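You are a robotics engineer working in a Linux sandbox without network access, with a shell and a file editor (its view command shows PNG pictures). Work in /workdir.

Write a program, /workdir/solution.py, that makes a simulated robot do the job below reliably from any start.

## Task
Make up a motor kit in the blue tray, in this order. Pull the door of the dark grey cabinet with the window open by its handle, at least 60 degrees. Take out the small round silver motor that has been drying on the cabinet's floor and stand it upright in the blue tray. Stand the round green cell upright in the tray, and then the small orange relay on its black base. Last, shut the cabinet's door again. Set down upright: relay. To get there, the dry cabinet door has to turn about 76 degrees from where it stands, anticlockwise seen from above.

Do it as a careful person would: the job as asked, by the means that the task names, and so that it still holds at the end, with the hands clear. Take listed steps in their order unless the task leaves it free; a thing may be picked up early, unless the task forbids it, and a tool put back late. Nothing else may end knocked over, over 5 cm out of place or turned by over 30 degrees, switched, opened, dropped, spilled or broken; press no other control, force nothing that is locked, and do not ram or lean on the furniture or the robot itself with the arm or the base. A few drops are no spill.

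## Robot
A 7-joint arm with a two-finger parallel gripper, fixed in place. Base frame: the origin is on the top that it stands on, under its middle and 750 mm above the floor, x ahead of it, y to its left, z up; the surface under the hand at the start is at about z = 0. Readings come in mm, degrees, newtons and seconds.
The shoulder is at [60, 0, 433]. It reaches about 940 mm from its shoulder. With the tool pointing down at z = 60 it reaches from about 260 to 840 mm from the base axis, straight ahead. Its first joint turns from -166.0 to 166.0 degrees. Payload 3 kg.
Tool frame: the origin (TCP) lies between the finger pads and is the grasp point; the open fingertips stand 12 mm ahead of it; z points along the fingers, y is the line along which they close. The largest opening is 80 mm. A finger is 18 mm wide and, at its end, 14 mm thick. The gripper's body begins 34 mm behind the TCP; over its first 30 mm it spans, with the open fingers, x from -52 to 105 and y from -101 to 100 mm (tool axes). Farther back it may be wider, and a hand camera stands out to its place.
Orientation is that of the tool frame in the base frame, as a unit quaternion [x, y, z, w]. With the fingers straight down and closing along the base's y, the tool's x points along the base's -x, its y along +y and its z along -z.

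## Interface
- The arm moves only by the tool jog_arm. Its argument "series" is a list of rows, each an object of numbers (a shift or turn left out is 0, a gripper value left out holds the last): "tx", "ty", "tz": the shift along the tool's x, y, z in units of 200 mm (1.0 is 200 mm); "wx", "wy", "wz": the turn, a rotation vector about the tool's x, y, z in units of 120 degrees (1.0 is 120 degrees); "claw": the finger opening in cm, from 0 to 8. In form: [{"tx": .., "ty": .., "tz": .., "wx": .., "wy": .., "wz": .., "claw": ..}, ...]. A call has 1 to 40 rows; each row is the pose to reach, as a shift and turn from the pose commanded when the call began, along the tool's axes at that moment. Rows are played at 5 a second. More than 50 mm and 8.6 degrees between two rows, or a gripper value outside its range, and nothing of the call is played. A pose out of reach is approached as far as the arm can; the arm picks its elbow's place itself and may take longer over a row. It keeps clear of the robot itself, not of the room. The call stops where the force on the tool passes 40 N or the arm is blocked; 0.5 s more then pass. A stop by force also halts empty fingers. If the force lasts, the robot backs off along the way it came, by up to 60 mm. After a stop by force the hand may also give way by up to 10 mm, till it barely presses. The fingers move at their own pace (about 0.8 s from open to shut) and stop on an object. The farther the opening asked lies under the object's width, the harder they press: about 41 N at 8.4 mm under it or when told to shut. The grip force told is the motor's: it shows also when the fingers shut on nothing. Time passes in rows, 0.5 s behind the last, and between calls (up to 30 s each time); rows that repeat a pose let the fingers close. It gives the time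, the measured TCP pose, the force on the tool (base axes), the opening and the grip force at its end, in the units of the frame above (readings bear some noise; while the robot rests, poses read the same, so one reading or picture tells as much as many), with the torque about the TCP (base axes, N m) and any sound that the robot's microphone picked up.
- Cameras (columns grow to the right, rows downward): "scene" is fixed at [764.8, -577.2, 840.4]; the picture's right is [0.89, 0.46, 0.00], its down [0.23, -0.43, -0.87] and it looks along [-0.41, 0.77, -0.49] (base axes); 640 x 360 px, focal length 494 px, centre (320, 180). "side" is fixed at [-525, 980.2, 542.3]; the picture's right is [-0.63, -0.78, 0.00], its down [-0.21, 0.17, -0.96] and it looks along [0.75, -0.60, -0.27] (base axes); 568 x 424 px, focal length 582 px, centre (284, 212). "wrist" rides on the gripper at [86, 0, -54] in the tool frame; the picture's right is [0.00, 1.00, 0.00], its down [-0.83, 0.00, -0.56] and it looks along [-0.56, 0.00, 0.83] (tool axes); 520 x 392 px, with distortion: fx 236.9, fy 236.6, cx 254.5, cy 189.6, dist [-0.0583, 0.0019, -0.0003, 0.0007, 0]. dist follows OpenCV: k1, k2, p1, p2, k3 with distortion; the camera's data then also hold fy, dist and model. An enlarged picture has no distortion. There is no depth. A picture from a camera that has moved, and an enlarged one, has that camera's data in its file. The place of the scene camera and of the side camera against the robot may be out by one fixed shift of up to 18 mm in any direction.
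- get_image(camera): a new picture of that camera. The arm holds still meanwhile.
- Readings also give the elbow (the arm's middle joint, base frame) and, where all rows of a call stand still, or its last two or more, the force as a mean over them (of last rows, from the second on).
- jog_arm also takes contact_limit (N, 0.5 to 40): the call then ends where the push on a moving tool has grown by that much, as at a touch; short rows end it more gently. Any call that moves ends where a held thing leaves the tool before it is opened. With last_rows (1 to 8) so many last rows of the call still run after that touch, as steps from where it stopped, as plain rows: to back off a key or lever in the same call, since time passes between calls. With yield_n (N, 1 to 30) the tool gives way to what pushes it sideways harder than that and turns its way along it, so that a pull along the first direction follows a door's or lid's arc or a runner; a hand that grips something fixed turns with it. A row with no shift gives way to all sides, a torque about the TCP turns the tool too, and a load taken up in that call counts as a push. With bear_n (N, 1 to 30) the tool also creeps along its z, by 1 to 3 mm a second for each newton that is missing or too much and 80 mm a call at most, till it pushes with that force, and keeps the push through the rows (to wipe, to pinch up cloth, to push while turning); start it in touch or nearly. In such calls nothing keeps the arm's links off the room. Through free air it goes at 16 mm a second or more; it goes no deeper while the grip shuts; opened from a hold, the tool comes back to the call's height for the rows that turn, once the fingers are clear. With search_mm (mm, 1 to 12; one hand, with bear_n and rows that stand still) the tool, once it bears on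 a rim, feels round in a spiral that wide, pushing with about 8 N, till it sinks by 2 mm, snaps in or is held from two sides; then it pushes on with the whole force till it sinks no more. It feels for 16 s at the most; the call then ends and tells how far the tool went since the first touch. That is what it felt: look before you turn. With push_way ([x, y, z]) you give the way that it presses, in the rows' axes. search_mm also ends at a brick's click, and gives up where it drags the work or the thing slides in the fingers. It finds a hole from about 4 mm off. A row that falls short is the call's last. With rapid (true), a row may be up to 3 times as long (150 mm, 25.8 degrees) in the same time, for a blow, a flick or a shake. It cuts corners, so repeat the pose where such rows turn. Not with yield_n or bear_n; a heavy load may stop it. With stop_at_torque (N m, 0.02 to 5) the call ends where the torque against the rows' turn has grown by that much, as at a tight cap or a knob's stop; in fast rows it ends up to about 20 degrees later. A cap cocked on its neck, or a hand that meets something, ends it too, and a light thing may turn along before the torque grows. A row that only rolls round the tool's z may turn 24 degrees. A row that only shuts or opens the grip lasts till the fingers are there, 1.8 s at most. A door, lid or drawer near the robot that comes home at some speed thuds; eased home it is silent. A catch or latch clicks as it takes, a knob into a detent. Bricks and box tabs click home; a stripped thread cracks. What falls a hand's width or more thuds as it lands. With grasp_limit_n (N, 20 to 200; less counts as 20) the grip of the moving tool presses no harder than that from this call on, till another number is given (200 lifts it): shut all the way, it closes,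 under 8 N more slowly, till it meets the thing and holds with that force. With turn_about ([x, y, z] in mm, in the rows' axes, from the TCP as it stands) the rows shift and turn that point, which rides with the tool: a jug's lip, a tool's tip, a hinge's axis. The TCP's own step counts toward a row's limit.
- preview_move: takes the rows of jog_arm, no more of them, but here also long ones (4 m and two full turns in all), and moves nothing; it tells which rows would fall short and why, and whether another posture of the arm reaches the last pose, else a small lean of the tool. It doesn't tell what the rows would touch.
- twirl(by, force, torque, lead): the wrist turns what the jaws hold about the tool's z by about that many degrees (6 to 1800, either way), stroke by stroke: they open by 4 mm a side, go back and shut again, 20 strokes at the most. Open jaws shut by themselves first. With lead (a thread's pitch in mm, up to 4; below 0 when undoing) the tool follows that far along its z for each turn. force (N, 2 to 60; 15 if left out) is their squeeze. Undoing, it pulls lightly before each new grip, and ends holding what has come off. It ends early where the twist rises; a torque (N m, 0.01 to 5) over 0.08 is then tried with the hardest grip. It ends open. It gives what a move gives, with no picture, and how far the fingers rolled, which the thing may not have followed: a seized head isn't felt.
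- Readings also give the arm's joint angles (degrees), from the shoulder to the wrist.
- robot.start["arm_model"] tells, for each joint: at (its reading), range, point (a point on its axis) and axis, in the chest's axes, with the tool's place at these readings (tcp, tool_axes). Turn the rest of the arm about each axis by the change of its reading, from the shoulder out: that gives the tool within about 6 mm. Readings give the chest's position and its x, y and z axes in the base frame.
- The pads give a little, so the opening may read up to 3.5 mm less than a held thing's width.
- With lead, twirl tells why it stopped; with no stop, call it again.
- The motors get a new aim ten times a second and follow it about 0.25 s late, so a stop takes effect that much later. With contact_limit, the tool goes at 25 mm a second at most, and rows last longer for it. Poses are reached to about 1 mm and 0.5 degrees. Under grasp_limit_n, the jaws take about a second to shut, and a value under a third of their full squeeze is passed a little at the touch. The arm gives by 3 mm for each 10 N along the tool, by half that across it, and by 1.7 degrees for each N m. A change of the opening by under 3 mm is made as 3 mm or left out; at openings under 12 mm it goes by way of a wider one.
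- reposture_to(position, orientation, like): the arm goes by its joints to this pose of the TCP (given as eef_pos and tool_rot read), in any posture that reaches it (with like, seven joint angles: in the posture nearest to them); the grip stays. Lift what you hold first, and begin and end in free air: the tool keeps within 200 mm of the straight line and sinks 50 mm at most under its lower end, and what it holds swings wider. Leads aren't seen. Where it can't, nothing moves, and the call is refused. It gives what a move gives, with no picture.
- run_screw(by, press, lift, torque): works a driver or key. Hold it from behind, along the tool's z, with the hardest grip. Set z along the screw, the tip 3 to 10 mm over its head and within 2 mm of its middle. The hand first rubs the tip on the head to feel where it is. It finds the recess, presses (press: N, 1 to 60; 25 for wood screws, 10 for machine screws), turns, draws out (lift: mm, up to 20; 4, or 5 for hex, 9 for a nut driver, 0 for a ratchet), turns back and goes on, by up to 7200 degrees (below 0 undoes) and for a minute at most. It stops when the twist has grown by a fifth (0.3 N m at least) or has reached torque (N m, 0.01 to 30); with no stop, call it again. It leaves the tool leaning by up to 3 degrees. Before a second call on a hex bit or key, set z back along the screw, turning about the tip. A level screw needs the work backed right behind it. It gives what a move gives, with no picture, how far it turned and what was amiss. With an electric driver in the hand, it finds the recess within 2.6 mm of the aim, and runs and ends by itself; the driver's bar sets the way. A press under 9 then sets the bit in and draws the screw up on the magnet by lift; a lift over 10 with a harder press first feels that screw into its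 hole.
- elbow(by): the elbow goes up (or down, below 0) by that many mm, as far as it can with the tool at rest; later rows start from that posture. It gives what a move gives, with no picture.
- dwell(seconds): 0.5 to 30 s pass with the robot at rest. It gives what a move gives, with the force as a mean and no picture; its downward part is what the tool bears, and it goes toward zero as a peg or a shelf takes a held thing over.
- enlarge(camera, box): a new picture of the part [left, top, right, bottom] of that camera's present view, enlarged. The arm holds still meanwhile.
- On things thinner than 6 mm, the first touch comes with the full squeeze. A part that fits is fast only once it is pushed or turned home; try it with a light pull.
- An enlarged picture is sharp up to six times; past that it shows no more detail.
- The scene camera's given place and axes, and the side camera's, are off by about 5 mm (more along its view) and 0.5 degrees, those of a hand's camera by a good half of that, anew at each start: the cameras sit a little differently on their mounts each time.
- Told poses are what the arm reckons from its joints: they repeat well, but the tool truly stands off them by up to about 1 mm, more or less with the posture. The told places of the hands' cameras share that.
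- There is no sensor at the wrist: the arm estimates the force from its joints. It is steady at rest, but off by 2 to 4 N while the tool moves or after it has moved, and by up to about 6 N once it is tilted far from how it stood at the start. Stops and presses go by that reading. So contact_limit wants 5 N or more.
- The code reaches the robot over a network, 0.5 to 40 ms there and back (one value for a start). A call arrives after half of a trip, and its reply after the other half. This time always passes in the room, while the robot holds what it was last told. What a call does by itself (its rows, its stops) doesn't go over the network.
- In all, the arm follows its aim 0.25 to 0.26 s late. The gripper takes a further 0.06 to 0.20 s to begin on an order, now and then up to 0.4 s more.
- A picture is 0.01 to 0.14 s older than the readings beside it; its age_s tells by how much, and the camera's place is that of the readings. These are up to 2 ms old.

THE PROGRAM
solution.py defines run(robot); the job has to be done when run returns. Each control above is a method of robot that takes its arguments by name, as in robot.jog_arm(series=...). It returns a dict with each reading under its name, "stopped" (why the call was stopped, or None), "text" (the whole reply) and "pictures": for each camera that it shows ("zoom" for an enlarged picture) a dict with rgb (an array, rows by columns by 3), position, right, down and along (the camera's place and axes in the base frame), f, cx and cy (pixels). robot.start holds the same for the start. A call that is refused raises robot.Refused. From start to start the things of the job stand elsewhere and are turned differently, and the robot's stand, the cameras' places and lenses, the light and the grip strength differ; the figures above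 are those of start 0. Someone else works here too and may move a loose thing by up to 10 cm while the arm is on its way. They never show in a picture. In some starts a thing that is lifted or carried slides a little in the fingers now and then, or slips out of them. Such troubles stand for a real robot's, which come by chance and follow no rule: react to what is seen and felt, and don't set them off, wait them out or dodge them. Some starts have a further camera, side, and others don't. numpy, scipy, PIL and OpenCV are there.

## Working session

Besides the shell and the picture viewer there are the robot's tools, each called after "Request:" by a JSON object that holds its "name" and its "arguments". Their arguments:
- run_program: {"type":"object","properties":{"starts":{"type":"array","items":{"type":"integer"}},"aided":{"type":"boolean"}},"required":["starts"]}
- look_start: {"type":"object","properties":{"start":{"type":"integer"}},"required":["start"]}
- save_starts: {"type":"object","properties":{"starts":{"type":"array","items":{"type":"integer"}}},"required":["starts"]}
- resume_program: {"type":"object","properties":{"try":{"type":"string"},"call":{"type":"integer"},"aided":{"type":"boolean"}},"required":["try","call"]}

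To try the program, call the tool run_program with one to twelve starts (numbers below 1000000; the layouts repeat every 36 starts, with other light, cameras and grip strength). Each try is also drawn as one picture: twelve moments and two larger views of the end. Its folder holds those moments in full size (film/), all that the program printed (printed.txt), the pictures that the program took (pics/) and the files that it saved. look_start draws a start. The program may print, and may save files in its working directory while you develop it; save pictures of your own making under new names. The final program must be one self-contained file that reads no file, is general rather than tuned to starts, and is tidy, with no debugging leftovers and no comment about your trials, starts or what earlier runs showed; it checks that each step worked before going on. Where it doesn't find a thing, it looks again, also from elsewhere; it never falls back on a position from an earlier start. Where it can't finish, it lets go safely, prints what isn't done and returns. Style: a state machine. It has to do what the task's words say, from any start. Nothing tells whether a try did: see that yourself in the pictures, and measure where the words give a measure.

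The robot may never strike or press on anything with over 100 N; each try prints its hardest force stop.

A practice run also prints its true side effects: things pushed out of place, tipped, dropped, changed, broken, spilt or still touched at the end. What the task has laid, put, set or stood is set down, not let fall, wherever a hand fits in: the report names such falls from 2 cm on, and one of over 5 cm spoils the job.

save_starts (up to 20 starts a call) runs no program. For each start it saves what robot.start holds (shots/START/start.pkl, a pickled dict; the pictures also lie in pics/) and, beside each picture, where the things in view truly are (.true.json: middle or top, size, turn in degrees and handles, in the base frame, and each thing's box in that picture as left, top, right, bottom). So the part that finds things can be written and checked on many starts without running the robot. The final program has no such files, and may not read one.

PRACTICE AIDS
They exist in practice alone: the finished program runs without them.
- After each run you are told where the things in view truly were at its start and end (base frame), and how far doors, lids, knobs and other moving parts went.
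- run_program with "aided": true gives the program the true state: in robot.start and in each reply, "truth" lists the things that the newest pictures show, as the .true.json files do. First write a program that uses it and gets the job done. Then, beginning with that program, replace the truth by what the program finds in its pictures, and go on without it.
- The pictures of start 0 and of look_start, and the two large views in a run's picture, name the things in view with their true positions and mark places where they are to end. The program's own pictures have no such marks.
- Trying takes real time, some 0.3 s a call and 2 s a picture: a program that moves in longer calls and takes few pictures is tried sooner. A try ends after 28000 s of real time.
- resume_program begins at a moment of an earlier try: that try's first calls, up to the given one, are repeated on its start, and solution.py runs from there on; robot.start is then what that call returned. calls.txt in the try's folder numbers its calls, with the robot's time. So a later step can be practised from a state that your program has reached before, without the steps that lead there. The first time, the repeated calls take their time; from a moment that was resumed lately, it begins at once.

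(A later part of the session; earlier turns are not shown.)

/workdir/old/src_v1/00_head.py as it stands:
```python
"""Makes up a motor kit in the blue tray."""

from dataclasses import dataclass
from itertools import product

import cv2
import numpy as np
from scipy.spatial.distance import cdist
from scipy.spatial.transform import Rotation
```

```bash
cd /workdir && cat src/00_head.py src/10_arm.py src/20_world.py
```

```text
"""Makes up a motor kit in the blue tray."""

from collections import Counter
from dataclasses import dataclass, field, replace
from enum import Enum, auto
from functools import cached_property
from itertools import product

import cv2
import numpy as np
from scipy.sparse import csr_matrix
from scipy.sparse.csgraph import dijkstra
from scipy.spatial.distance import cdist
from scipy.spatial.transform import Rotation

# --------------------------------------------------------------------------
# Geometry helpers
# --------------------------------------------------------------------------

UP = np.array([0.0, 0.0, 1.0])


def spin(degrees):
    """Rotation about the vertical."""
    c, s = np.cos(np.radians(degrees)), np.sin(np.radians(degrees))
    return np.array([[c, -s, 0.0], [s, c, 0.0], [0.0, 0.0, 1.0]])


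def heading(vector):
    return float(np.degrees(np.arctan2(vector[1], vector[0])))


def wrap(degrees, period=360.0):
    return (degrees + period / 2) % period - period / 2


def hand(yaw, tilt=0.0):
    """Tool axes with level jaws. The camera looks towards `yaw`; the fingers
    point down, swung towards `yaw` by `tilt` (away from it when negative)."""
    c, s = np.cos(np.radians(tilt)), np.sin(np.radians(tilt))
    return spin(yaw) @ np.array([[-c, 0.0, s], [0.0, 1.0, 0.0], [-s, 0.0, -c]])


def chain(a, b, radius, count):
    return [(*p, radius) for p in np.linspace(a, b, count)]


# --------------------------------------------------------------------------
# The arm's kinematics and shape
# --------------------------------------------------------------------------

# Spheres (x, y, z, radius) round each link, from the shoulder, all joints at zero.
LINK_SPHERES = {
    2: chain((0, 0, 130), (0, 0, 200), 64, 2),
    3: chain((0, 0, 230), (40, 30, 285), 60, 2) + chain((82, 15, 316), (82, 55, 316), 57, 2),
    4: chain((82, -15, 316), (82, -55, 316), 57, 2) + chain((40, -30, 350), (0, 0, 410), 60, 2),
    5: chain((0, 0, 440), (0, 10, 495), 58, 2) + chain((0, 55, 545), (0, 85, 640), 40, 4)
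    + chain((0, 35, 700), (0, 80, 700), 55, 2),
    6: chain((0, -5, 700), (-45, -5, 700), 50, 2) + chain((-88, 0, 665), (-88, 0, 735), 48, 3),
}
# Spheres round the hand, in the tool frame.
HAND_SPHERES = (
    [(0, 0, -135, 48), (0, 0, -110, 42), (0, -50, -125, 30), (0, -70, -122, 24), (0, 85, -100, 20)]
    + chain((0, -86, -54), (0, 86, -54), 20, 11) + chain((0, -80, -76), (0, 80, -76), 26, 7)
    + chain((-41, -14, -62), (-41, 14, -62), 15, 2) + chain((-41, -14, -82), (-41, 14, -82), 15, 2)
    + chain((40, 0, -90), (70, 0, -74), 10, 3) + [(91, 0, -60, 21)]
)
# Spheres round one finger, y counted outwards from its pad.
FINGER_SPHERES = [(-3, 7, 5, 7.5), (3, 7, 5, 7.5), (0, 8, -6, 10), (0, 13, -18, 11), (0, 16, -30, 12)]


class Kinematics:
    """Forward and inverse kinematics for batches of postures (degrees, mm)."""

    def __init__(self, start):
        model = start["arm_model"]
        chest, axes = np.array(start["chest position"]), np.array(start["chest axes"])
        self.low, self.high = np.array(model["range"], float).T
        self.points = chest + np.array(model["point"]) @ axes
        self.axes = np.array(model["axis"]) @ axes
        self.axes /= np.linalg.norm(self.axes, axis=1, keepdims=True)
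        self.tcp = chest + np.array(model["tcp"]) @ axes
        self.tool = Rotation.from_matrix((np.array(model["tool_axes"]) @ axes).T).as_matrix()
        self._rebase(-np.array(model["at"]))
        self.shoulder = self.points[0]

    def _rebase(self, change):
        """Re-express the model at zero joint readings."""
        self.cross = np.cross(np.eye(3)[None], self.axes[:, None, :])
        turns, shifts = (part[0] for part in self._links(change[None]))
        self.points = np.einsum("jab,jb->ja", turns, self.points) + shifts
        self.axes = np.einsum("jab,jb->ja", turns, self.axes)
        self.tcp, self.tool = turns[6] @ self.tcp + shifts[6], turns[6] @ self.tool
        self.cross = np.cross(np.eye(3)[None], self.axes[:, None, :])

    def _links(self, q):
        a = np.radians(q)[:, :, None, None]
        turns = np.eye(3) + np.sin(a) * self.cross + (1 - np.cos(a)) * (self.cross @ self.cross)
        shifts = self.points - (turns @ self.points[:, :, None])[..., 0]
        for j in range(1, 7):
            shifts[:, j] = shifts[:, j - 1] + (turns[:, j - 1] @ shifts[:, j, :, None])[..., 0]
            turns[:, j] = turns[:, j - 1] @ turns[:, j]
        return turns, shifts

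    def forward(self, q):
        """Tool places, tool axes and Jacobians (metres, radians)."""
        turns, shifts = self._links(np.atleast_2d(q))
        place = turns[:, 6] @ self.tcp + shifts[:, 6]
        points = (turns @ self.points[:, :, None])[..., 0] + shifts
        axes = (turns @ self.axes[:, :, None])[..., 0]
        jacobian = np.concatenate([np.cross(axes, place[:, None] - points) / 1000, axes], axis=2)
        return place, turns[:, 6] @ self.tool, jacobian.transpose(0, 2, 1)

    def track(self, q, place, axes, rounds=3, damping=1e-5, limited=False):
        """Least joint motion to the poses, as the arm makes it; also the miss in mm."""
        q = np.array(np.atleast_2d(q), float)
        for done in range(rounds + 1):
            p, r, jacobian = self.forward(q)
            turn = Rotation.from_matrix(axes @ r.transpose(0, 2, 1)).as_rotvec()
            error = np.concatenate([(place - p) / 1000, turn], axis=1)
            if done == rounds:
                return q, np.linalg.norm(error * [1000, 1000, 1000, 200, 200, 200], axis=1)
            back = jacobian.transpose(0, 2, 1)
            step = np.degrees(back @ np.linalg.solve(jacobian @ back + damping * np.eye(6), error[..., None]))[..., 0]
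            q += step / np.maximum(1, np.abs(step).max(axis=1, keepdims=True) / 25)
            if limited:
                q = np.clip(q, self.low + 2, self.high - 2)

    def margin(self, q):
        """Degrees left to the nearest joint stop."""
        return np.minimum(q - self.low, self.high - q).min(axis=-1)

    def spheres(self, q):
        """Centres and radii of the link spheres, with the tool poses."""
        turns, shifts = self._links(np.atleast_2d(q))
        centres, radii = [], []
        for link, balls in LINK_SPHERES.items():
            balls = np.array(balls, float)
            local = balls[:, :3] + self.shoulder
            centres.append(local @ turns[:, link - 1].transpose(0, 2, 1) + shifts[:, link - 1, None])
            radii.append(balls[:, 3])
        place = turns[:, 6] @ self.tcp + shifts[:, 6]
        return np.concatenate(centres, axis=1), np.concatenate(radii), place, turns[:, 6] @ self.tool


def finger_spheres(opening):
    one = np.array(FINGER_SPHERES, float) + [0, opening / 2, 0, 0]
    return np.vstack([one, one * [1, -1, 1, 1]])
# --------------------------------------------------------------------------
# The things of the job and the room they take up
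# --------------------------------------------------------------------------

@dataclass(frozen=True)
class Part:
    """A part of the kit. Its frame has the origin under its foot and z along its height."""
    name: str
    size: tuple
    waist: tuple  # its size along x and y where the pads take it
    grip_heights: tuple

    @property
    def is_round(self):
        return self.size[0] == self.size[1]


MOTOR = Part("motor", (27, 27, 49), (27, 27), (24,))
CELL = Part("cell", (26, 26, 50), (26, 26), (31, 42))
RELAY = Part("relay", (30, 22, 26), (26, 16), (17.5,))
KIT = (MOTOR, CELL, RELAY)

# Cabinet frame: origin on the bench under the hinge, x into the cabinet, y along the shut door.
HANDLE = np.array([-40.0, 333.0, 250.0])
HANDLE_WIDTH = 11.0
CABINET_FLOOR = 100.0
TRAY_SIZE = np.array([150.0, 120.0, 30.0])
TRAY_FLOOR = 3.0


@dataclass
class Frame:
    """A place, a turn about the vertical and, for a thing that lies, how it is tipped over."""
    origin: np.ndarray
    yaw: float = 0.0
    rest: np.ndarray = field(default_factory=lambda: np.eye(3))

    @property
    def axes(self):
        return spin(self.yaw) @ self.rest

    @property
    def upright(self):
        return self.rest[2, 2] > 0.9

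    def to_base(self, points):
        return self.origin + np.asarray(points, float) @ self.axes.T

    def to_local(self, points):
        return (np.asarray(points, float) - self.origin) @ self.axes

    def turned(self, degrees):
        return replace(self, yaw=self.yaw + degrees)

    def box(self, low, high, rounding=0.0):
        """An obstacle: middle, half sizes, yaw and the radius of its upright edges."""
        low, high = np.array(low, float), np.array(high, float)
        return np.r_[self.to_base((low + high) / 2), np.abs(self.rest) @ (high - low) / 2, self.yaw, rounding]


BASE = Frame(np.zeros(3))
BENCH_TOP = [BASE.box((-3000, -3000, -100), (3000, 3000, 0))]
BENCH_CLUTTER = [BASE.box((-3000, -3000, -100), (3000, 3000, 50))]
STAND = [BASE.box((-210, -138, 57), (143, 215, 101)), BASE.box((-130, -130, 0), (130, 130, 70), 130),
         BASE.box((-205, 130, 100), (-135, 200, 1200), 35)]
OWN_COLUMN = [BASE.box((-95, -95, 100), (135, 95, 200), 70), BASE.box((-10, -70, 100), (130, 70, 400), 70),
              BASE.box((-55, -115, 365), (175, 115, 500), 115)]


def cabinet_boxes(cabinet):
    base, back, roof = ((8, -2, 0), (290, 358, CABINET_FLOOR)), ((270, -2, 0), (290, 358, 400)), ((10, -2, 384), (290, 358, 400))
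    sides = [((10, y, 0), (290, y + 16, 400)) for y in (-2, 342)]
    shelf, switch = ((55, -2, 276), (290, 358, 286)), ((-6, 303, 22), (10, 334, 70))
    return [cabinet.box(*corners) for corners in (base, back, roof, *sides, shelf, switch)]


def door_boxes(door):
    return [door.box((-9, -2, CABINET_FLOOR), (10, 361, 401)), door.box((-46, 327, 188), (-34, 339, 312), 6),
            door.box((-46, 327, 188), (0, 339, 200)), door.box((-46, 327, 300), (0, 339, 312))]


def instrument_boxes(cabinet):
    """Keep-out room for the bench's instruments, which stand beyond the cabinet's hinge side."""
    stations = [((-1200, -600, 0), (300, -150, 150)), ((-1200, -600, 0), (300, -200, 370))]
    jig = [((-536, -74, 0), (-404, 38, 41)), ((-529, -66, 40), (-412, 33, 66)), ((-504, 30, 57), (-436, 58, 67))]
    return [cabinet.box(*corners) for corners in stations + jig]


def tray_boxes(tray):
    x, y, z = TRAY_SIZE / [2, 2, 1]
    return [tray.box((-x, -y, 0), (4 - x, y, z)), tray.box((x - 4, -y, 0), (x, y, z)),
            tray.box((-x, -y, 0), (x, 4 - y, z)), tray.box((-x, y - 4, 0), (x, y, z))]


def part_box(part, frame):
    x, y, z = part.size
    return frame.box((-x / 2, -y / 2, 0), (x / 2, y / 2, z), x / 2 if part.is_round and frame.upright else 0)


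def distance_to(boxes, points):
    """Distance from each point to the nearest of the boxes."""
    points = np.asarray(points, np.float32)
    x, y, z = points[..., 0], points[..., 1], points[..., 2]
    nearest = np.full(x.shape, 1e4, np.float32)
    for cx, cy, cz, hx, hy, hz, yaw, rounding in np.array(boxes, np.float32):
        c, s = np.cos(np.radians(yaw)), np.sin(np.radians(yaw))
        a = np.abs((x - cx) * c + (y - cy) * s) - hx + rounding
        b = np.abs((y - cy) * c - (x - cx) * s) - hy + rounding
        flat = np.hypot(np.maximum(a, 0), np.maximum(b, 0)) + np.minimum(np.maximum(a, b), 0) - rounding
        tall = np.abs(z - cz) - hz
        solid = np.hypot(np.maximum(flat, 0), np.maximum(tall, 0)) + np.minimum(np.maximum(flat, tall), 0)
        nearest = np.minimum(nearest, solid)
    return nearest


@dataclass
class Room:
    """Where things were last seen."""
    cabinet: Frame = None
    door_angle: float = 0.0
    tray: Frame = None
    parts: dict = field(default_factory=dict)

    @property
    def door(self):
        return self.cabinet.turned(self.door_angle)

    def boxes(self, without=None):
        boxes = BENCH_TOP + STAND
        if self.cabinet:
            boxes = boxes + cabinet_boxes(self.cabinet) + door_boxes(self.door) + instrument_boxes(self.cabinet)
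        if self.tray:
            boxes = boxes + tray_boxes(self.tray)
        return boxes + [part_box(part, frame) for part, frame in self.parts.items() if part is not without]

    def in_tray(self, point):
        return self.tray is not None and (np.abs(self.tray.to_local(point)[:2]) < TRAY_SIZE[:2] / 2 - 8).all()

    def in_cabinet(self, point):
        x, y, _ = self.cabinet.to_local(point)
        return 8 < x < 290 and 0 < y < 358

    def is_placed(self, part):
        frame = self.parts.get(part)
        return frame is not None and frame.upright and self.in_tray(frame.origin)

    def move_tray(self, tray):
        """Takes the tray's new place; what stands in it has gone along."""
        if self.tray:
            tray = replace(tray, yaw=self.tray.yaw + wrap(tray.yaw - self.tray.yaw, 180))
            for part, frame in self.parts.items():
                if self.in_tray(frame.origin):
                    origin = tray.to_base(self.tray.to_local(frame.origin))
                    self.parts[part] = Frame(origin, frame.yaw + tray.yaw - self.tray.yaw, frame.rest)
        self.tray = tray
```

```bash
cd /workdir && cat src/30_plan.py src/35_moves.py
```

```text
# --------------------------------------------------------------------------
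# Planning
# --------------------------------------------------------------------------

# Clearance of links, hand, fingers and load in mm: the least accepted, enough, and in travel.
LEAST_GAP = np.array([12.0, 4.0, 1.5, 3.0])
AMPLE_GAP = np.array([50.0, 22.0, 9.0, 15.0])
TRAVEL_GAP = np.array([25.0, 15.0, 12.0, 10.0])


@dataclass
class Setting:
    """What the arm has to clear, with the jaws' opening and a load's spheres in the tool frame."""
    boxes: list
    opening: float
    load: np.ndarray = None


@dataclass
class Option:
    """Tool poses to be followed, what they are for, and the posture to begin in once planned."""
    poses: list
    cost: float = 0.0
    choice: object = None
    posture: np.ndarray = None


def between(a, b, count):
    """`count` poses on the straight way from pose a, left out, to pose b."""
    turn = Rotation.from_matrix(a[1].T @ b[1]).as_rotvec()
    shares = np.arange(1, count + 1) / count
    turns = a[1] @ Rotation.from_rotvec(shares[:, None] * turn).as_matrix()
    return [(a[0] + (b[0] - a[0]) * share, axes) for share, axes in zip(shares, turns)]


def slide(places, axes):
    """Poses with fixed axes through the places, three to each leg."""
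    legs = [np.linspace(a, b, 4)[1:] for a, b in zip(places, places[1:])]
    return [(place, axes) for place in np.vstack([places[0], *legs])]


def crowding(gaps):
    """Cost of clearances; infinite where one is too small."""
    cost = 10 * (np.clip((AMPLE_GAP - gaps) / (AMPLE_GAP - LEAST_GAP), 0, None) ** 2).sum(axis=-1)
    return np.where((gaps >= LEAST_GAP).all(axis=-1), cost, np.inf)


def hand_gaps(place, axes, setting):
    """Clearances at tool poses, with the links left out."""
    gaps = np.full((len(place), 4), 1e3)
    groups = (np.array(HAND_SPHERES, float), finger_spheres(setting.opening), setting.load)
    for column, balls in enumerate(groups, 1):
        if balls is not None:
            centres = place[:, None] + balls[:, :3] @ axes.transpose(0, 2, 1)
            gaps[:, column] = (distance_to(setting.boxes + OWN_COLUMN, centres) - balls[:, 3]).min(axis=1)
    return gaps


class Planner:
    """Picks postures and ways that keep the arm, the hand and its load clear."""

    WEIGHTS = np.array([1.0, 1.0, 0.8, 0.8, 0.5, 0.5, 0.3])

    def __init__(self, kinematics):
        self.arm = kinematics
        self.random = np.random.default_rng(0)

    def gaps(self, q, setting):
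        centres, radii, place, axes = self.arm.spheres(q)
        gaps = hand_gaps(place, axes, setting)
        wrist = slice(-len(LINK_SPHERES[6]) - 2, None)
        gaps[:, 0] = np.minimum((distance_to(setting.boxes, centres) - radii).min(axis=1),
                                (distance_to(OWN_COLUMN, centres[:, wrist]) - radii[wrist]).min(axis=1))
        return gaps

    def postures(self, place, axes, count=900):
        """Postures for the poses, from `count` scattered guesses, and the number of the pose of each."""
        owner = np.arange(count) % len(place)
        reach = place[owner] - self.arm.shoulder
        azimuth = np.degrees(np.arctan2(reach[:, 1], reach[:, 0]))
        roll = azimuth - np.degrees(np.arctan2(-axes[owner, 0, 1], axes[owner, 1, 1]))
        swing, lean, twist = self.random.normal([0, 10, 0], [45, 25, 70], (count, 3)).T
        seeds = np.column_stack(np.broadcast_arrays(azimuth + swing, lean, -swing, 140, twist, 30, roll - twist))
        middle = (self.arm.low + self.arm.high) / 2
        q = np.clip(middle + wrap(seeds - middle), self.arm.low + 5, self.arm.high - 5)
        q, miss = self.arm.track(q, place[owner], axes[owner], rounds=20, damping=1e-3, limited=True)
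        return q[miss < 0.5], owner[miss < 0.5]

    def rank(self, options, settings, current, batch_size=36):
        """The Options that can be followed, with postures, best first. Each step has its Setting."""
        if not options:
            return []
        places = np.array([[pose[0] for pose in option.poses] for option in options])
        axes = np.array([[pose[1] for pose in option.poses] for option in options])
        costs = np.array([option.cost for option in options], float)
        gaps = [hand_gaps(places[:, k], axes[:, k], setting) for k, setting in enumerate(settings)]
        rough = costs + crowding(np.min(gaps, axis=0))
        order = np.argsort(rough)[:np.isfinite(rough).sum()]
        ranked = []
        for first in range(0, len(order), batch_size):
            batch = order[first:first + batch_size]
            if ranked and ranked[0].cost < rough[batch[0]] + 3:
                break
            start, owner = self.postures(places[batch, 0], axes[batch, 0])
            if len(start):
                owner = batch[owner]
                total = costs[owner] + self._route_costs(start, places[owner], axes[owner], settings)
                total += 0.025 * np.linalg.norm((start - current) * self.WEIGHTS, axis=1)
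                ranked += [replace(options[n], cost=cost, posture=q) for n, cost, q in zip(owner, total, start) if cost < np.inf]
                ranked.sort(key=lambda option: option.cost)
        return ranked

    def _route_costs(self, q, places, axes, settings):
        """Follows the poses as the arm would, and rates clearance, joint stops and joint speed."""
        gaps, margin = np.full((len(q), 4), 1e3), np.full(len(q), 1e3)
        jump, miss, lean = np.zeros(len(q)), np.zeros(len(q)), np.zeros(len(q))
        for k, setting in enumerate(settings):
            moved, error = self.arm.track(q, places[:, k], axes[:, k])
            jump, miss, q = np.maximum(jump, np.abs(moved - q).max(axis=1)), np.maximum(miss, error), moved
            gaps, margin = np.minimum(gaps, self.gaps(q, setting)), np.minimum(margin, self.arm.margin(q))
            lean = np.maximum(lean, np.abs(np.sin(np.radians(q[:, 1])) * np.sin(np.radians(q[:, 2]))))
        cost = crowding(gaps) + 8 * np.clip(1 - margin / 20, 0, None) ** 2 + 0.05 * np.clip(jump - 6, 0, None) ** 2
        return np.where((margin > 2) & (miss < 1) & (jump < 22), cost + 5 * lean ** 2, np.inf)

    def way(self, start, goal, setting):
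        """Postures that lead from start to goal through free air, or None."""
        ends = list(zip((start, goal), self.gaps(np.array([start, goal]), setting)))

        def clear(a, b):
            return self._leg_is_clear(a, b, setting, ends)

        if clear(start, goal):
            return [goal]
        for spread, count in ((150, 150), (450, 600)):
            corners = self._search(np.vstack([start, goal, self._waypoints(setting, ends, spread, count)]), clear)
            if corners is not None:
                way = [start]
                while len(corners):
                    far = next(k for k in reversed(range(len(corners))) if k == 0 or clear(way[-1], corners[k]))
                    way.append(corners[far])
                    corners = corners[far + 1:]
                return way[1:]
        return None

    def _search(self, nodes, clear, neighbours=14):
        """The shortest clear chain of nodes from the first to the second. Legs are checked when they come up."""
        lengths = cdist(nodes * self.WEIGHTS, nodes * self.WEIGHTS)
        near = lengths.argsort(axis=1).argsort(axis=1) <= neighbours
        near[:2] = True
        lengths = np.where(near | near.T, lengths ** 1.3, 0)
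        graph, checked = csr_matrix(lengths), set()
        for _ in range(500):
            towards = dijkstra(graph, indices=1, return_predecessors=True)[1]
            if towards[0] < 0:
                break
            chain = [0]
            while chain[-1] != 1:
                chain.append(towards[chain[-1]])
            for a, b in zip(chain, chain[1:]):
                if (a, b) not in checked and not clear(nodes[a], nodes[b]):
                    graph[a, b] = graph[b, a] = np.inf
                    break
                checked.add((a, b))
            else:
                return nodes[chain[1:]]
        return None

    def _is_free(self, q, setting, ends):
        """Which postures keep the clearance for travel; near the way's ends their own is enough."""
        need = TRAVEL_GAP
        for end, gaps in ends:
            need = np.minimum(need, gaps - 2 + 0.3 * np.linalg.norm((q - end) * self.WEIGHTS, axis=1, keepdims=True))
        return (self.gaps(q, setting) >= need).all(axis=1)

    def _leg_is_clear(self, a, b, setting, ends):
        length = np.linalg.norm((b - a) * self.WEIGHTS)
        return all(self._is_free(np.linspace(a, b, 3 + int(length / spacing)), setting, ends).all() for spacing in (9.0, 1.5))

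    def _waypoints(self, setting, ends, spread, count):
        """Free postures beside the direct way, with the tool shifted by up to about `spread` mm."""
        (start, _), (goal, _) = ends
        share = np.clip(self.random.uniform(-0.4, 1.4, (5 * count, 1)), 0, 1)
        scale = self.random.uniform(0.05, 1, (len(share), 1))
        q = start + share * (goal - start)
        place, axes, _ = self.arm.forward(q)
        place += spread * scale * self.random.normal([0, 0, 0.6], 0.5, place.shape)
        q, _ = self.arm.track(q, place, axes, rounds=6, damping=1e-2, limited=True)
        q += spread / 20 * scale * self.random.normal(size=q.shape)
        return q[self._is_free(q, setting, ends) & (self.arm.margin(q) > 4)][:count]


# --------------------------------------------------------------------------
# The moves of the job, each as Options with their Settings
# --------------------------------------------------------------------------

CAMERA_PLACE = np.array([86.0, 0.0, -54.0])
CAMERA_PITCH = 34.0
HANDLE_OPENING = 32.0
PICK_PLAYS, RELEASE_PLAY = (24.0, 16.0), 14.0
HOVER = 72.0
LEANS = (0, -10, 10, -20, 20, -30, 30, -40, 38, -50, -60, 60, -70, 70, -80, 80)
SLOTS = [np.array([x, y, TRAY_FLOOR]) for x in (-46, -23, 0, 23, 46) for y in (-30, 0, 30)]


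@dataclass
class Hold:
    """How a part sits in the hand: the hand's tilt and height over its foot when it is upright."""
    part: Part
    lean: float
    height: float
    width: float

    @property
    def cost(self):
        return abs(self.lean) / 6 + (self.height - self.part.grip_heights[0]) / 2

    def pose_for(self, foot, yaw):
        return foot + self.height * UP, hand(yaw, self.lean)

    def spheres(self, sag=0.0):
        heights = np.linspace(12 - sag, self.part.size[2] - 10, 4) - self.height
        return np.column_stack([(heights[:, None] * UP) @ hand(0, self.lean), np.full(4, self.part.size[0] / 2 + 1)])


def holds(part):
    """The ways to hold a part, the plainest first."""
    found = [Hold(part, lean, height, part.waist[1]) for lean in LEANS for height in part.grip_heights]
    return sorted(found, key=lambda hold: hold.cost)


def views(room, target, yaws, pitches, distances, setting):
    """Poses that show the target in the middle of the wrist picture; earlier values are preferred."""
    options = []
    for (i, yaw), (j, pitch), (k, distance) in product(enumerate(yaws), enumerate(pitches), enumerate(distances)):
        eye = target - distance * hand(yaw, pitch)[:, 2]
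        axes = hand(yaw, pitch - CAMERA_PITCH)
        hidden = distance_to(room.boxes()[len(BENCH_TOP):], np.linspace(eye, target, 60)[:-12]).min() < 5
        options.append(Option([(eye - axes @ CAMERA_PLACE, axes)], 0.5 * i + 2 * j + 2 * k + 30 * hidden))
    return options, [setting]


def handle_pose(door, tilt, rise, lead):
    return door.to_base(HANDLE + rise * UP), hand(door.yaw + lead, tilt)


def swings(room, goal):
    """Onto the door's handle, round the hinge to the goal angle, and off again."""
    angles = np.linspace(room.door_angle, goal, 21)
    options = []
    for (tilt, rise), lead in product(((35, 40), (45, 20), (45, 0), (52, -20), (55, 10)), (0, 8, 15, 20, 25)):
        arc = [handle_pose(room.cabinet.turned(angle), tilt, rise, lead) for angle in angles]
        onto, off = ([(place - back * axes[:, 2], axes) for back in (22, 45)] for place, axes in (arc[0], arc[-1]))
        options.append(Option(onto[::-1] + arc + off, choice=(tilt, rise, lead)))
    steps = np.r_[angles[0], angles[0], angles, goal, goal]
    return options, [Setting(replace(room, door_angle=angle).boxes(), HANDLE_OPENING) for angle in steps]


def picks(room, hold, play):
    """Onto a part with the jaws `play` mm wider than it, up a little and away with it."""
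    part, frame = hold.part, room.parts[hold.part]
    options = []
    for turn in range(0, 360, 10):
        axes = frame.axes @ hand(turn, hold.lean)
        askew = 0 if part.is_round else abs(wrap(turn, 180))
        if askew > 30 or abs(axes[2, 1]) > 0.1 or axes[2, 2] > -0.4:
            continue
        place = frame.to_base(hold.height * UP)
        lifted = place + 12 * UP
        if room.in_cabinet(place):
            away = lifted - (room.cabinet.to_local(place)[0] + 45) * room.cabinet.axes[:, 0]
        else:
            away = lifted + 30 * UP - 30 * axes[:, 2]
        cost = hold.cost + askew / 4 + (PICK_PLAYS[0] - play)
        options.append(Option(slide([place - 70 * axes[:, 2], place, lifted, away], axes), cost, (hold, play)))
    boxes = room.boxes(without=part)
    return options, [Setting(boxes, hold.width + play)] * 4 + [Setting(boxes, hold.width)] * 6


def placings(room, hold, spots, costs):
    """Down onto one of the spots, and back with the jaws opened."""
    options = []
    for (foot, cost), yaw in product(zip(spots, costs), range(0, 360, 15)):
        place, axes = hold.pose_for(foot, room.tray.yaw + yaw)
        options.append(Option(slide([place + HOVER * UP, place, place + 25 * UP - 40 * axes[:, 2]], axes), cost, foot))
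    boxes = room.boxes(without=hold.part)
    down = Setting(boxes[len(BENCH_TOP):], hold.width, hold.spheres())
    return options, [down] * 4 + [Setting(boxes, hold.width + RELEASE_PLAY)] * 3


def tray_placings(room, hold):
    """Placings in the tray, weighed by how little room they leave for the relay's low grip."""
    spots = room.tray.to_base(SLOTS)
    costs = np.zeros(len(spots))
    if hold.part is not RELAY:
        low = holds(RELAY)[0]
        poses = [low.pose_for(foot, room.tray.yaw + yaw) for foot in spots for yaw in range(0, 360, 15)]
        place, axes = (np.array(column) for column in zip(*poses))
        setting = Setting(room.boxes(without=hold.part)[len(BENCH_TOP):], low.width + RELEASE_PLAY, low.spheres())
        gaps = hand_gaps(place, axes, setting)
        for n, foot in enumerate(spots):
            taken = hand_gaps(place, axes, replace(setting, boxes=[part_box(hold.part, Frame(foot))]))
            costs[n] = -4 * np.log(1e-4 + np.exp(-crowding(np.minimum(gaps, taken)) / 3).sum())
    return placings(room, hold, spots, costs - costs.min())
```

```bash
cd /workdir && cat src/40_robot.py src/60_job.py dev/spy.py dev/truth_eyes.py dev/util.py
```

```text
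# --------------------------------------------------------------------------
# Driving the robot
# --------------------------------------------------------------------------

class Setback(Exception):
    """A step did not work out."""


class Arm:
    """The robot's controls, in poses of the base frame."""

    def __init__(self, robot):
        self.robot = robot
        self.kinematics = Kinematics(robot.start)
        self.planner = Planner(self.kinematics)
        self._note(robot.start)

    def _note(self, reply):
        self.place = np.array(reply["eef_pos"], float)
        self.axes = Rotation.from_quat(reply["tool_rot"]).as_matrix()
        self.joints = np.array(reply["joint angles"], float)
        self.force = np.array(reply["contact_force"], float)
        self.opening = reply["opening"]
        self.stopped = reply["stopped"]
        self.text = reply["text"]

    @property
    def pose(self):
        return self.place, self.axes

    def follow(self, poses, origin=None, **options):
        """Plays poses as rows, counted from `origin` or else the measured pose. False if stopped."""
        place, axes = origin or self.pose
        rows = []
        for goal_place, goal_axes in poses:
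            shift = axes.T @ (goal_place - place) / 200
            turn = Rotation.from_matrix(axes.T @ goal_axes).as_rotvec(degrees=True) / 120
            rows.append(dict(zip(("tx", "ty", "tz", "wx", "wy", "wz"), map(float, (*shift, *turn)))))
        self._note(self.robot.jog_arm(series=rows, **options))
        return not self.stopped

    def line(self, place, axes=None, step=12.0, **options):
        """Straight to a pose, at most `step` mm to a row. False if stopped."""
        axes = self.axes if axes is None else axes
        turn = np.degrees(Rotation.from_matrix(self.axes.T @ axes).magnitude())
        count = int(np.clip(np.ceil(max(np.linalg.norm(place - self.place) / step, turn / 6)), 1, 39))
        return self.follow(between(self.pose, (place, axes), count) + [(place, axes)], **options)

    def jaws(self, opening, **options):
        self._note(self.robot.jog_arm(series=[{"claw": float(opening) / 10}] * 2, **options))

    def rank(self, options, settings):
        return self.planner.rank(options, settings, self.joints)

    def begin(self, ranked, setting):
        """Travels to the beginning of the first of the ranked Options that has a free way, and returns it."""
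        tried = []
        for option in ranked:
            if len(tried) < 4 and all(np.abs(option.posture - q).max() > 25 for q in tried):
                tried.append(option.posture)
                way = self.planner.way(self.joints, option.posture, setting)
                if way:
                    self._travel(way)
                    return option
        raise Setback("there is no free way for the arm" if ranked else "the arm has no room there")

    def _travel(self, way, hop=45.0):
        """Through the postures, in hops short enough to stay on the planned way."""
        for corner in way:
            count = int(np.ceil(np.linalg.norm((corner - self.joints) * Planner.WEIGHTS) / hop + 1e-6))
            for q in np.linspace(self.joints, corner, count + 1)[1:]:
                place, axes, _ = self.kinematics.forward(q)
                self._note(self.robot.reposture_to(position=place[0].tolist(), like=q.tolist(),
                                                   orientation=Rotation.from_matrix(axes[0]).as_quat().tolist()))
                if self.stopped:
                    raise Setback(f"the arm was stopped on its way ({self.stopped})")


# --------------------------------------------------------------------------
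# The job
# --------------------------------------------------------------------------

class State(Enum):
    FIND_CABINET = auto()
    SURVEY = auto()
    OPEN_DOOR = auto()
    LOCATE = auto()
    PICK = auto()
    PLACE = auto()
    CHECK_KIT = auto()
    SHUT_DOOR = auto()
    STAND_CLEAR = auto()
    GIVE_UP = auto()
    END = auto()


DOOR_ANGLES = (76, 84, 68, 88, 64)
# Bench places to look at, in the cabinet's frame, and from how far.
VANTAGES = (((-270, 150, 0), 420), ((-150, 220, 0), 300), ((-400, 200, 0), 300), ((-250, 0, 0), 300))


class Job:
    """Each state has a method of its name that does one step and returns the next state."""

    def __init__(self, robot):
        self.robot = robot
        self.arm = Arm(robot)
        self.room = Room()
        self.hold = None
        self.part = KIT[0]

    def run(self):
        state = State.FIND_CABINET
        while state is not State.END:
            print('STATE', state.name, self.part.name)
            state = getattr(self, state.name.lower())()

    # ---- states ----

    def find_cabinet(self):
        self.room.cabinet = locate_cabinet([Picture(data) for data in self.robot.start["pictures"].values()])
        self.room.cabinet = measure_cabinet(self.view_cabinet(), self.room.cabinet)
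        return State.SURVEY

    def survey(self):
        for target, distance in VANTAGES:
            self.take_in(self.view_bench(self.room.cabinet.to_base(target), distance))
            if self.room.tray and CELL in self.room.parts and RELAY in self.room.parts:
                break
        return State.OPEN_DOOR

    def open_door(self):
        self.swing_door(self.best_door_angle([part for part in KIT if part in self.room.parts]))
        return State.LOCATE

    def locate(self):
        room, part = self.room, self.part
        if part is MOTOR and part not in room.parts:
            picture = self.view_shelf()
        else:
            picture = self.view_close(room.parts[part].origin + 10 * UP)
        room.parts[part] = find_part(picture, room, part)
        return State.PICK

    def pick(self):
        arm, room, part = self.arm, self.room, self.part
        ranked = self.plan_transfer(part)
        if not ranked:
            raise Setback(f"the {part.name} is out of reach")
        hold, play = ranked[0].choice
        arm.jaws(hold.width + play)
        option = arm.begin(ranked, self.travel_setting())
        print('PICK', part.name, hold.lean, hold.height, play, 'cost %.1f' % option.cost)
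        seen = find_part(self.picture('pre'), room, part)
        shift = seen.origin - room.parts[part].origin
        room.parts[part] = seen
        if np.linalg.norm(shift) > 8:
            print('MOVED', shift)
            return State.PICK
        grasp, lifted, away = ((place + shift, axes) for place, axes in option.poses[3::3])
        if not arm.line(*grasp, contact_limit=12):
            raise Setback("touched")
        arm.jaws(0)
        if abs(arm.opening - hold.width) > 9:
            raise Setback("missed")
        self.hold = hold
        self.picture('gripped')
        arm.line(*lifted, step=6)
        arm.line(*away)
        self.picture('held')
        return State.PLACE

    def place(self):
        arm, room, hold = self.arm, self.room, self.hold
        option = arm.begin(arm.rank(*tray_placings(room, hold)), self.travel_setting())
        print('PLACE', room.tray.to_local(option.choice), 'cost %.1f' % option.cost)
        before = room.tray
        room.move_tray(find_tray(self.picture('over'), room) or room.tray)
        shift = room.tray.to_base(before.to_local(option.choice)) - option.choice
        if np.linalg.norm(shift) > 6:
            print('TRAY MOVED', shift)
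            return State.PLACE
        (place, axes), away = ((place + shift, axes) for place, axes in option.poses[3::3])
        arm.line(place + 22 * UP, axes)
        arm.line(place - 7 * UP, axes, step=1.5, contact_limit=6)
        print('CONTACT at', arm.place - place)
        self.picture('down')
        arm.jaws(hold.width + RELEASE_PLAY)
        self.hold = None
        room.parts[hold.part] = Frame(option.choice + shift)
        arm.line(*away)
        self.picture('placed')
        if hold.part is KIT[-1]:
            return State.CHECK_KIT
        self.part = KIT[KIT.index(hold.part) + 1]
        return State.LOCATE

    def check_kit(self):
        self.view_close(self.room.tray.to_base(20 * UP))
        return State.SHUT_DOOR

    def shut_door(self):
        self.swing_door(-0.3)
        return State.STAND_CLEAR

    def stand_clear(self):
        self.view_cabinet()
        return State.END

    # ---- looking ----

    def picture(self, tag=''):
        return Picture(self.robot.look(tag + ' ' + self.part.name))

    def travel_setting(self):
        hold = self.hold
        boxes = self.room.boxes(without=hold and hold.part) + BENCH_CLUTTER
        return Setting(boxes, self.arm.opening, hold and hold.spheres(sag=10))

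    def view(self, target, yaws, pitches, distances, tag):
        setting = self.travel_setting()
        option = self.arm.begin(self.arm.rank(*views(self.room, target, yaws, pitches, distances, setting)), setting)
        print('VIEW', tag, 'cost %.1f' % option.cost)
        return self.picture(tag)

    def view_cabinet(self):
        cabinet = self.room.cabinet
        return self.view(cabinet.to_base((0, 200, 120)), cabinet.yaw + np.array([0, 15, -15, 30, -30]), (62, 52, 42), (330, 380, 280), 'cabinet')

    def view_shelf(self):
        cabinet = self.room.cabinet
        return self.view(cabinet.to_base((50, 200, 125)), cabinet.yaw + np.array([0, -15, 15]), (55, 45, 65), (220, 260), 'shelf')

    def view_bench(self, target, distance):
        yaws = self.room.cabinet.yaw + np.array([90, -90, 70, -70, 45, -45, 0])
        return self.view(target, yaws, (10, 20, 35), (distance, distance - 40, distance + 60), 'survey')

    def view_close(self, target):
        yaws = heading(target) + np.array([0, 30, -30, 60, -60, 90, -90, 120, -120, 150, -150])
        return self.view(target, yaws, (25, 10, 40, 55), (220, 270, 330), 'close')

    def take_in(self, picture):
        room = self.room
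        room.tray = find_tray(picture, room) or room.tray
        for part in (CELL, RELAY):
            seen = find_part(picture, room, part)
            if seen:
                room.parts[part] = seen

    # ---- planning ----

    def plan_transfer(self, part, room=None):
        """Picks, best first, with the hold that suits both the picking and the placing."""
        room = room or self.room
        best, lowest = [], np.inf
        for hold, play in product(holds(part), PICK_PLAYS):
            if hold.cost + PICK_PLAYS[0] - play + 4 > lowest:
                continue
            ranked = self.arm.rank(*picks(room, hold, play))
            if ranked and ranked[0].cost + 2 < lowest:
                placing = self.arm.planner.rank(*tray_placings(room, hold), ranked[0].posture)
                if placing and ranked[0].cost + placing[0].cost < lowest:
                    best, lowest = ranked, ranked[0].cost + placing[0].cost
        self.lowest = lowest
        return best

    def best_door_angle(self, parts):
        costs = {}
        for angle in DOOR_ANGLES:
            room = replace(self.room, door_angle=angle, parts=dict(self.room.parts))
            each = []
            for part in parts:
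                self.plan_transfer(part, room)
                del room.parts[part]
                each.append(min(self.lowest, 100))
            swing = self.arm.rank(*swings(self.room, angle))
            costs[angle] = sum(each) + (swing[0].cost if swing else 1e3) + abs(angle - DOOR_ANGLES[0]) / 3
            print('DOOR', angle, np.array(each), swing and '%.1f' % swing[0].cost)
            if max(each) < 18 and swing:
                break
        return min(costs, key=costs.get)

    # ---- the door ----

    def swing_door(self, goal):
        arm, room = self.arm, self.room
        arm.jaws(HANDLE_OPENING)
        option = arm.begin(arm.rank(*swings(room, goal)), self.travel_setting())
        print('SWING', option.choice, 'cost %.1f' % option.cost)
        self.picture('handle')
        arm.line(*option.poses[2], contact_limit=12)
        arm.jaws(0)
        angles = np.linspace(room.door_angle, goal, 41)
        arc = [handle_pose(room.cabinet.turned(angle), *option.choice) for angle in angles]
        for k in range(0, 40, 8):
            arm.follow(arc[k + 1:k + 9], origin=arc[k])
        room.door_angle = goal
        arm.jaws(HANDLE_OPENING)
        arm.line(*option.poses[-1])
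        self.picture('handle_after')


import pickle,time
np.set_printoptions(suppress=True,linewidth=200,precision=1)
class Spy:
    def __init__(s,r): s.r=r; s.start=r.start; s.Refused=r.Refused; s.n=0; s.truth={}; s.data=[]; s.upd(r.start); s.last=r.start
    def upd(s,r):
        for t in r.get('truth',[]):
            if 'top' not in t:
                o=s.truth.get(t['name'])
                if o and 'tilt' in t and (o['centre']!=t['centre'] or o['tilt']!=t['tilt']): print('   truth',t['name'],t['centre'],'yaw',t['yaw'],'tilt',t['tilt'],t.get('foot_top_z'))
                s.truth[t['name']]=t
    def __getattr__(s,k):
        def f(**a):
            s.n+=1; r=getattr(s.r,k)(**a)
            if 'eef_pos' in r:
                s.last=r
                ex=[l for l in r['text'].split('\n') if l.split(':')[0] not in ('time','eef_pos','tool_rot','contact_force','ft_torque','opening','grasp_force','joint angles','elbow','chest position','chest axes',"joints allow a turn about the tool's z of",'mean force')]
                print(s.n,k[:4],r['time'],np.array(r['eef_pos']),np.array(r['joint angles']).round(),'F',r['contact_force'],'w',r['opening'],r['grasp_force'],r['stopped'] or '',ex or '', ('dq %.1f'%np.abs(np.array(a['like'])-r['joint angles']).max()) if 'like' in a else '')
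            s.upd(r)
            return r
        return f
    def look(s,tag,cam='wrist'):
        r=s.get_image(camera=cam); p=r['pictures'][cam] or {}; T={t['name']:t for t in r.get('truth',[]) if 'top' not in t}
        if p:
            s.data.append(dict(tag=tag,n=s.n,pic=p,seen=T,truth=dict(s.truth),last={k:s.last[k] for k in ('eef_pos','tool_rot','opening','joint angles')}))
            pickle.dump(s.data,open('data.pkl','wb'))
        return dict(p,truth=T)
def run(robot):
    global SPY
    SPY=Spy(robot); j=Job(SPY)
    try: j.run()
    except Setback as e:
        print('SETBACK',e)
        if not hasattr(robot,'held'):
            j.picture('setback'); SPY.dwell(seconds=2); j.picture('setback2'); SPY.look('setback','scene')
        else: raise
class Picture:
    def __init__(s,d): s.d=d; s.T=d.get('truth') or SPY.truth
def locate_cabinet(pics):
    T=SPY.truth; return Frame(np.array(T['dry cabinet door']['pivot'])*[1,1,0],wrap(T['damp motor']['yaw']+180))
def measure_cabinet(p,g): return g
NAMES={'motor':'damp motor','cell':'cell with a tab','relay':'open relay'}
def find_tray(p,room):
    t=p.T.get('blue board tray'); return t and Frame(np.array(t['centre'])*[1,1,0],t['yaw'])
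def find_part(p,room,part):
    t=p.T.get(NAMES[part.name]); return t and Frame(np.array([*t['centre'][:2],t['foot_top_z'][0]],float),t['yaw'])
import pickle, json, glob, numpy as np, cv2
def load(s):
    st=pickle.load(open(f'/workdir/shots/{s}/start.pkl','rb'))
    T={}
    for f in glob.glob(f'/workdir/shots/{s}/pics/*.true.json'):
        for t in json.load(open(f))['things']:
            k=t['name']+('_top' if 'top' in t else '')
            T[k]=t
    return st,T
np.set_printoptions(suppress=True,linewidth=200,precision=1)
def loadpic(f):
    c=json.load(open(f[:-4]+'.json')); c={k:(np.array(v) if isinstance(v,list) else v) for k,v in c.items()}
    c['rgb']=cv2.imread(f)[:,:,::-1].copy(); return c
def proj(c,P):
    d=np.asarray(P,float)-c['position']; z=d@c['along']; x=d@c['right']/z; y=d@c['down']/z
    if c.get('dist') is not None:
        k1,k2,p1,p2,k3=c['dist']; r2=x*x+y*y; g=1+k1*r2+k2*r2*r2
        x,y=x*g+2*p1*x*y+p2*(r2+2*x*x),y*g+p1*(r2+2*y*y)+2*p2*x*y
    return np.stack([c['cx']+c['f']*x,c['cy']+c.get('fy',c['f'])*y],-1),z
def ray(c,px):
    px=np.asarray(px,float); x=(px[...,0]-c['cx'])/c['f']; y=(px[...,1]-c['cy'])/c.get('fy',c['f'])
    if c.get('dist') is not None:
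        k1,k2,p1,p2,k3=c['dist']; x0,y0=x,y
        for _ in range(10):
            r2=x*x+y*y; g=1+k1*r2+k2*r2*r2
            x,y=(x0-2*p1*x*y-p2*(r2+2*x*x))/g,(y0-p1*(r2+2*y*y)-2*p2*x*y)/g
    return x[...,None]*c['right']+y[...,None]*c['down']+c['along']
def onz(c,px,z):
    d=ray(c,px); return c['position']+d*((z-c['position'][2])/d[...,2])[...,None]
def hframe(T):
    m=T['damp motor']; a=np.radians(m['yaw']+180); R=np.array([[np.cos(a),-np.sin(a),0],[np.sin(a),np.cos(a),0],[0,0,1]])
    o=np.array(T['dry cabinet door']['pivot'])*[1,1,0]
    return o,R
def drawline(im,c,a,b,col=(0,255,0),sc=1):
    P=np.linspace(a,b,20); px,z=proj(c,P); d=P-c['position']
    ok=(z>5)&(np.linalg.norm(d,axis=1)<2.4*z)
    px=(px*sc-0.5)*16
    for i in range(19):
        if ok[i] and ok[i+1]: cv2.line(im,tuple(px[i].astype(int).tolist()),tuple(px[i+1].astype(int).tolist()),col,1,cv2.LINE_AA,4)
def drawbox(im,c,lo,hi,o=np.zeros(3),R=np.eye(3),col=(0,255,0),sc=1):
    import itertools
    C=list(itertools.product(*zip(lo,hi)))
    for a in C:
        for b in C:
            if a<b and sum(x!=y for x,y in zip(a,b))==1: drawline(im,c,o+R@np.array(a),o+R@np.array(b),col,sc)
def big(c,sc): return cv2.resize(c['rgb'][:,:,::-1],None,fx=sc,fy=sc,interpolation=cv2.INTER_CUBIC)
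```

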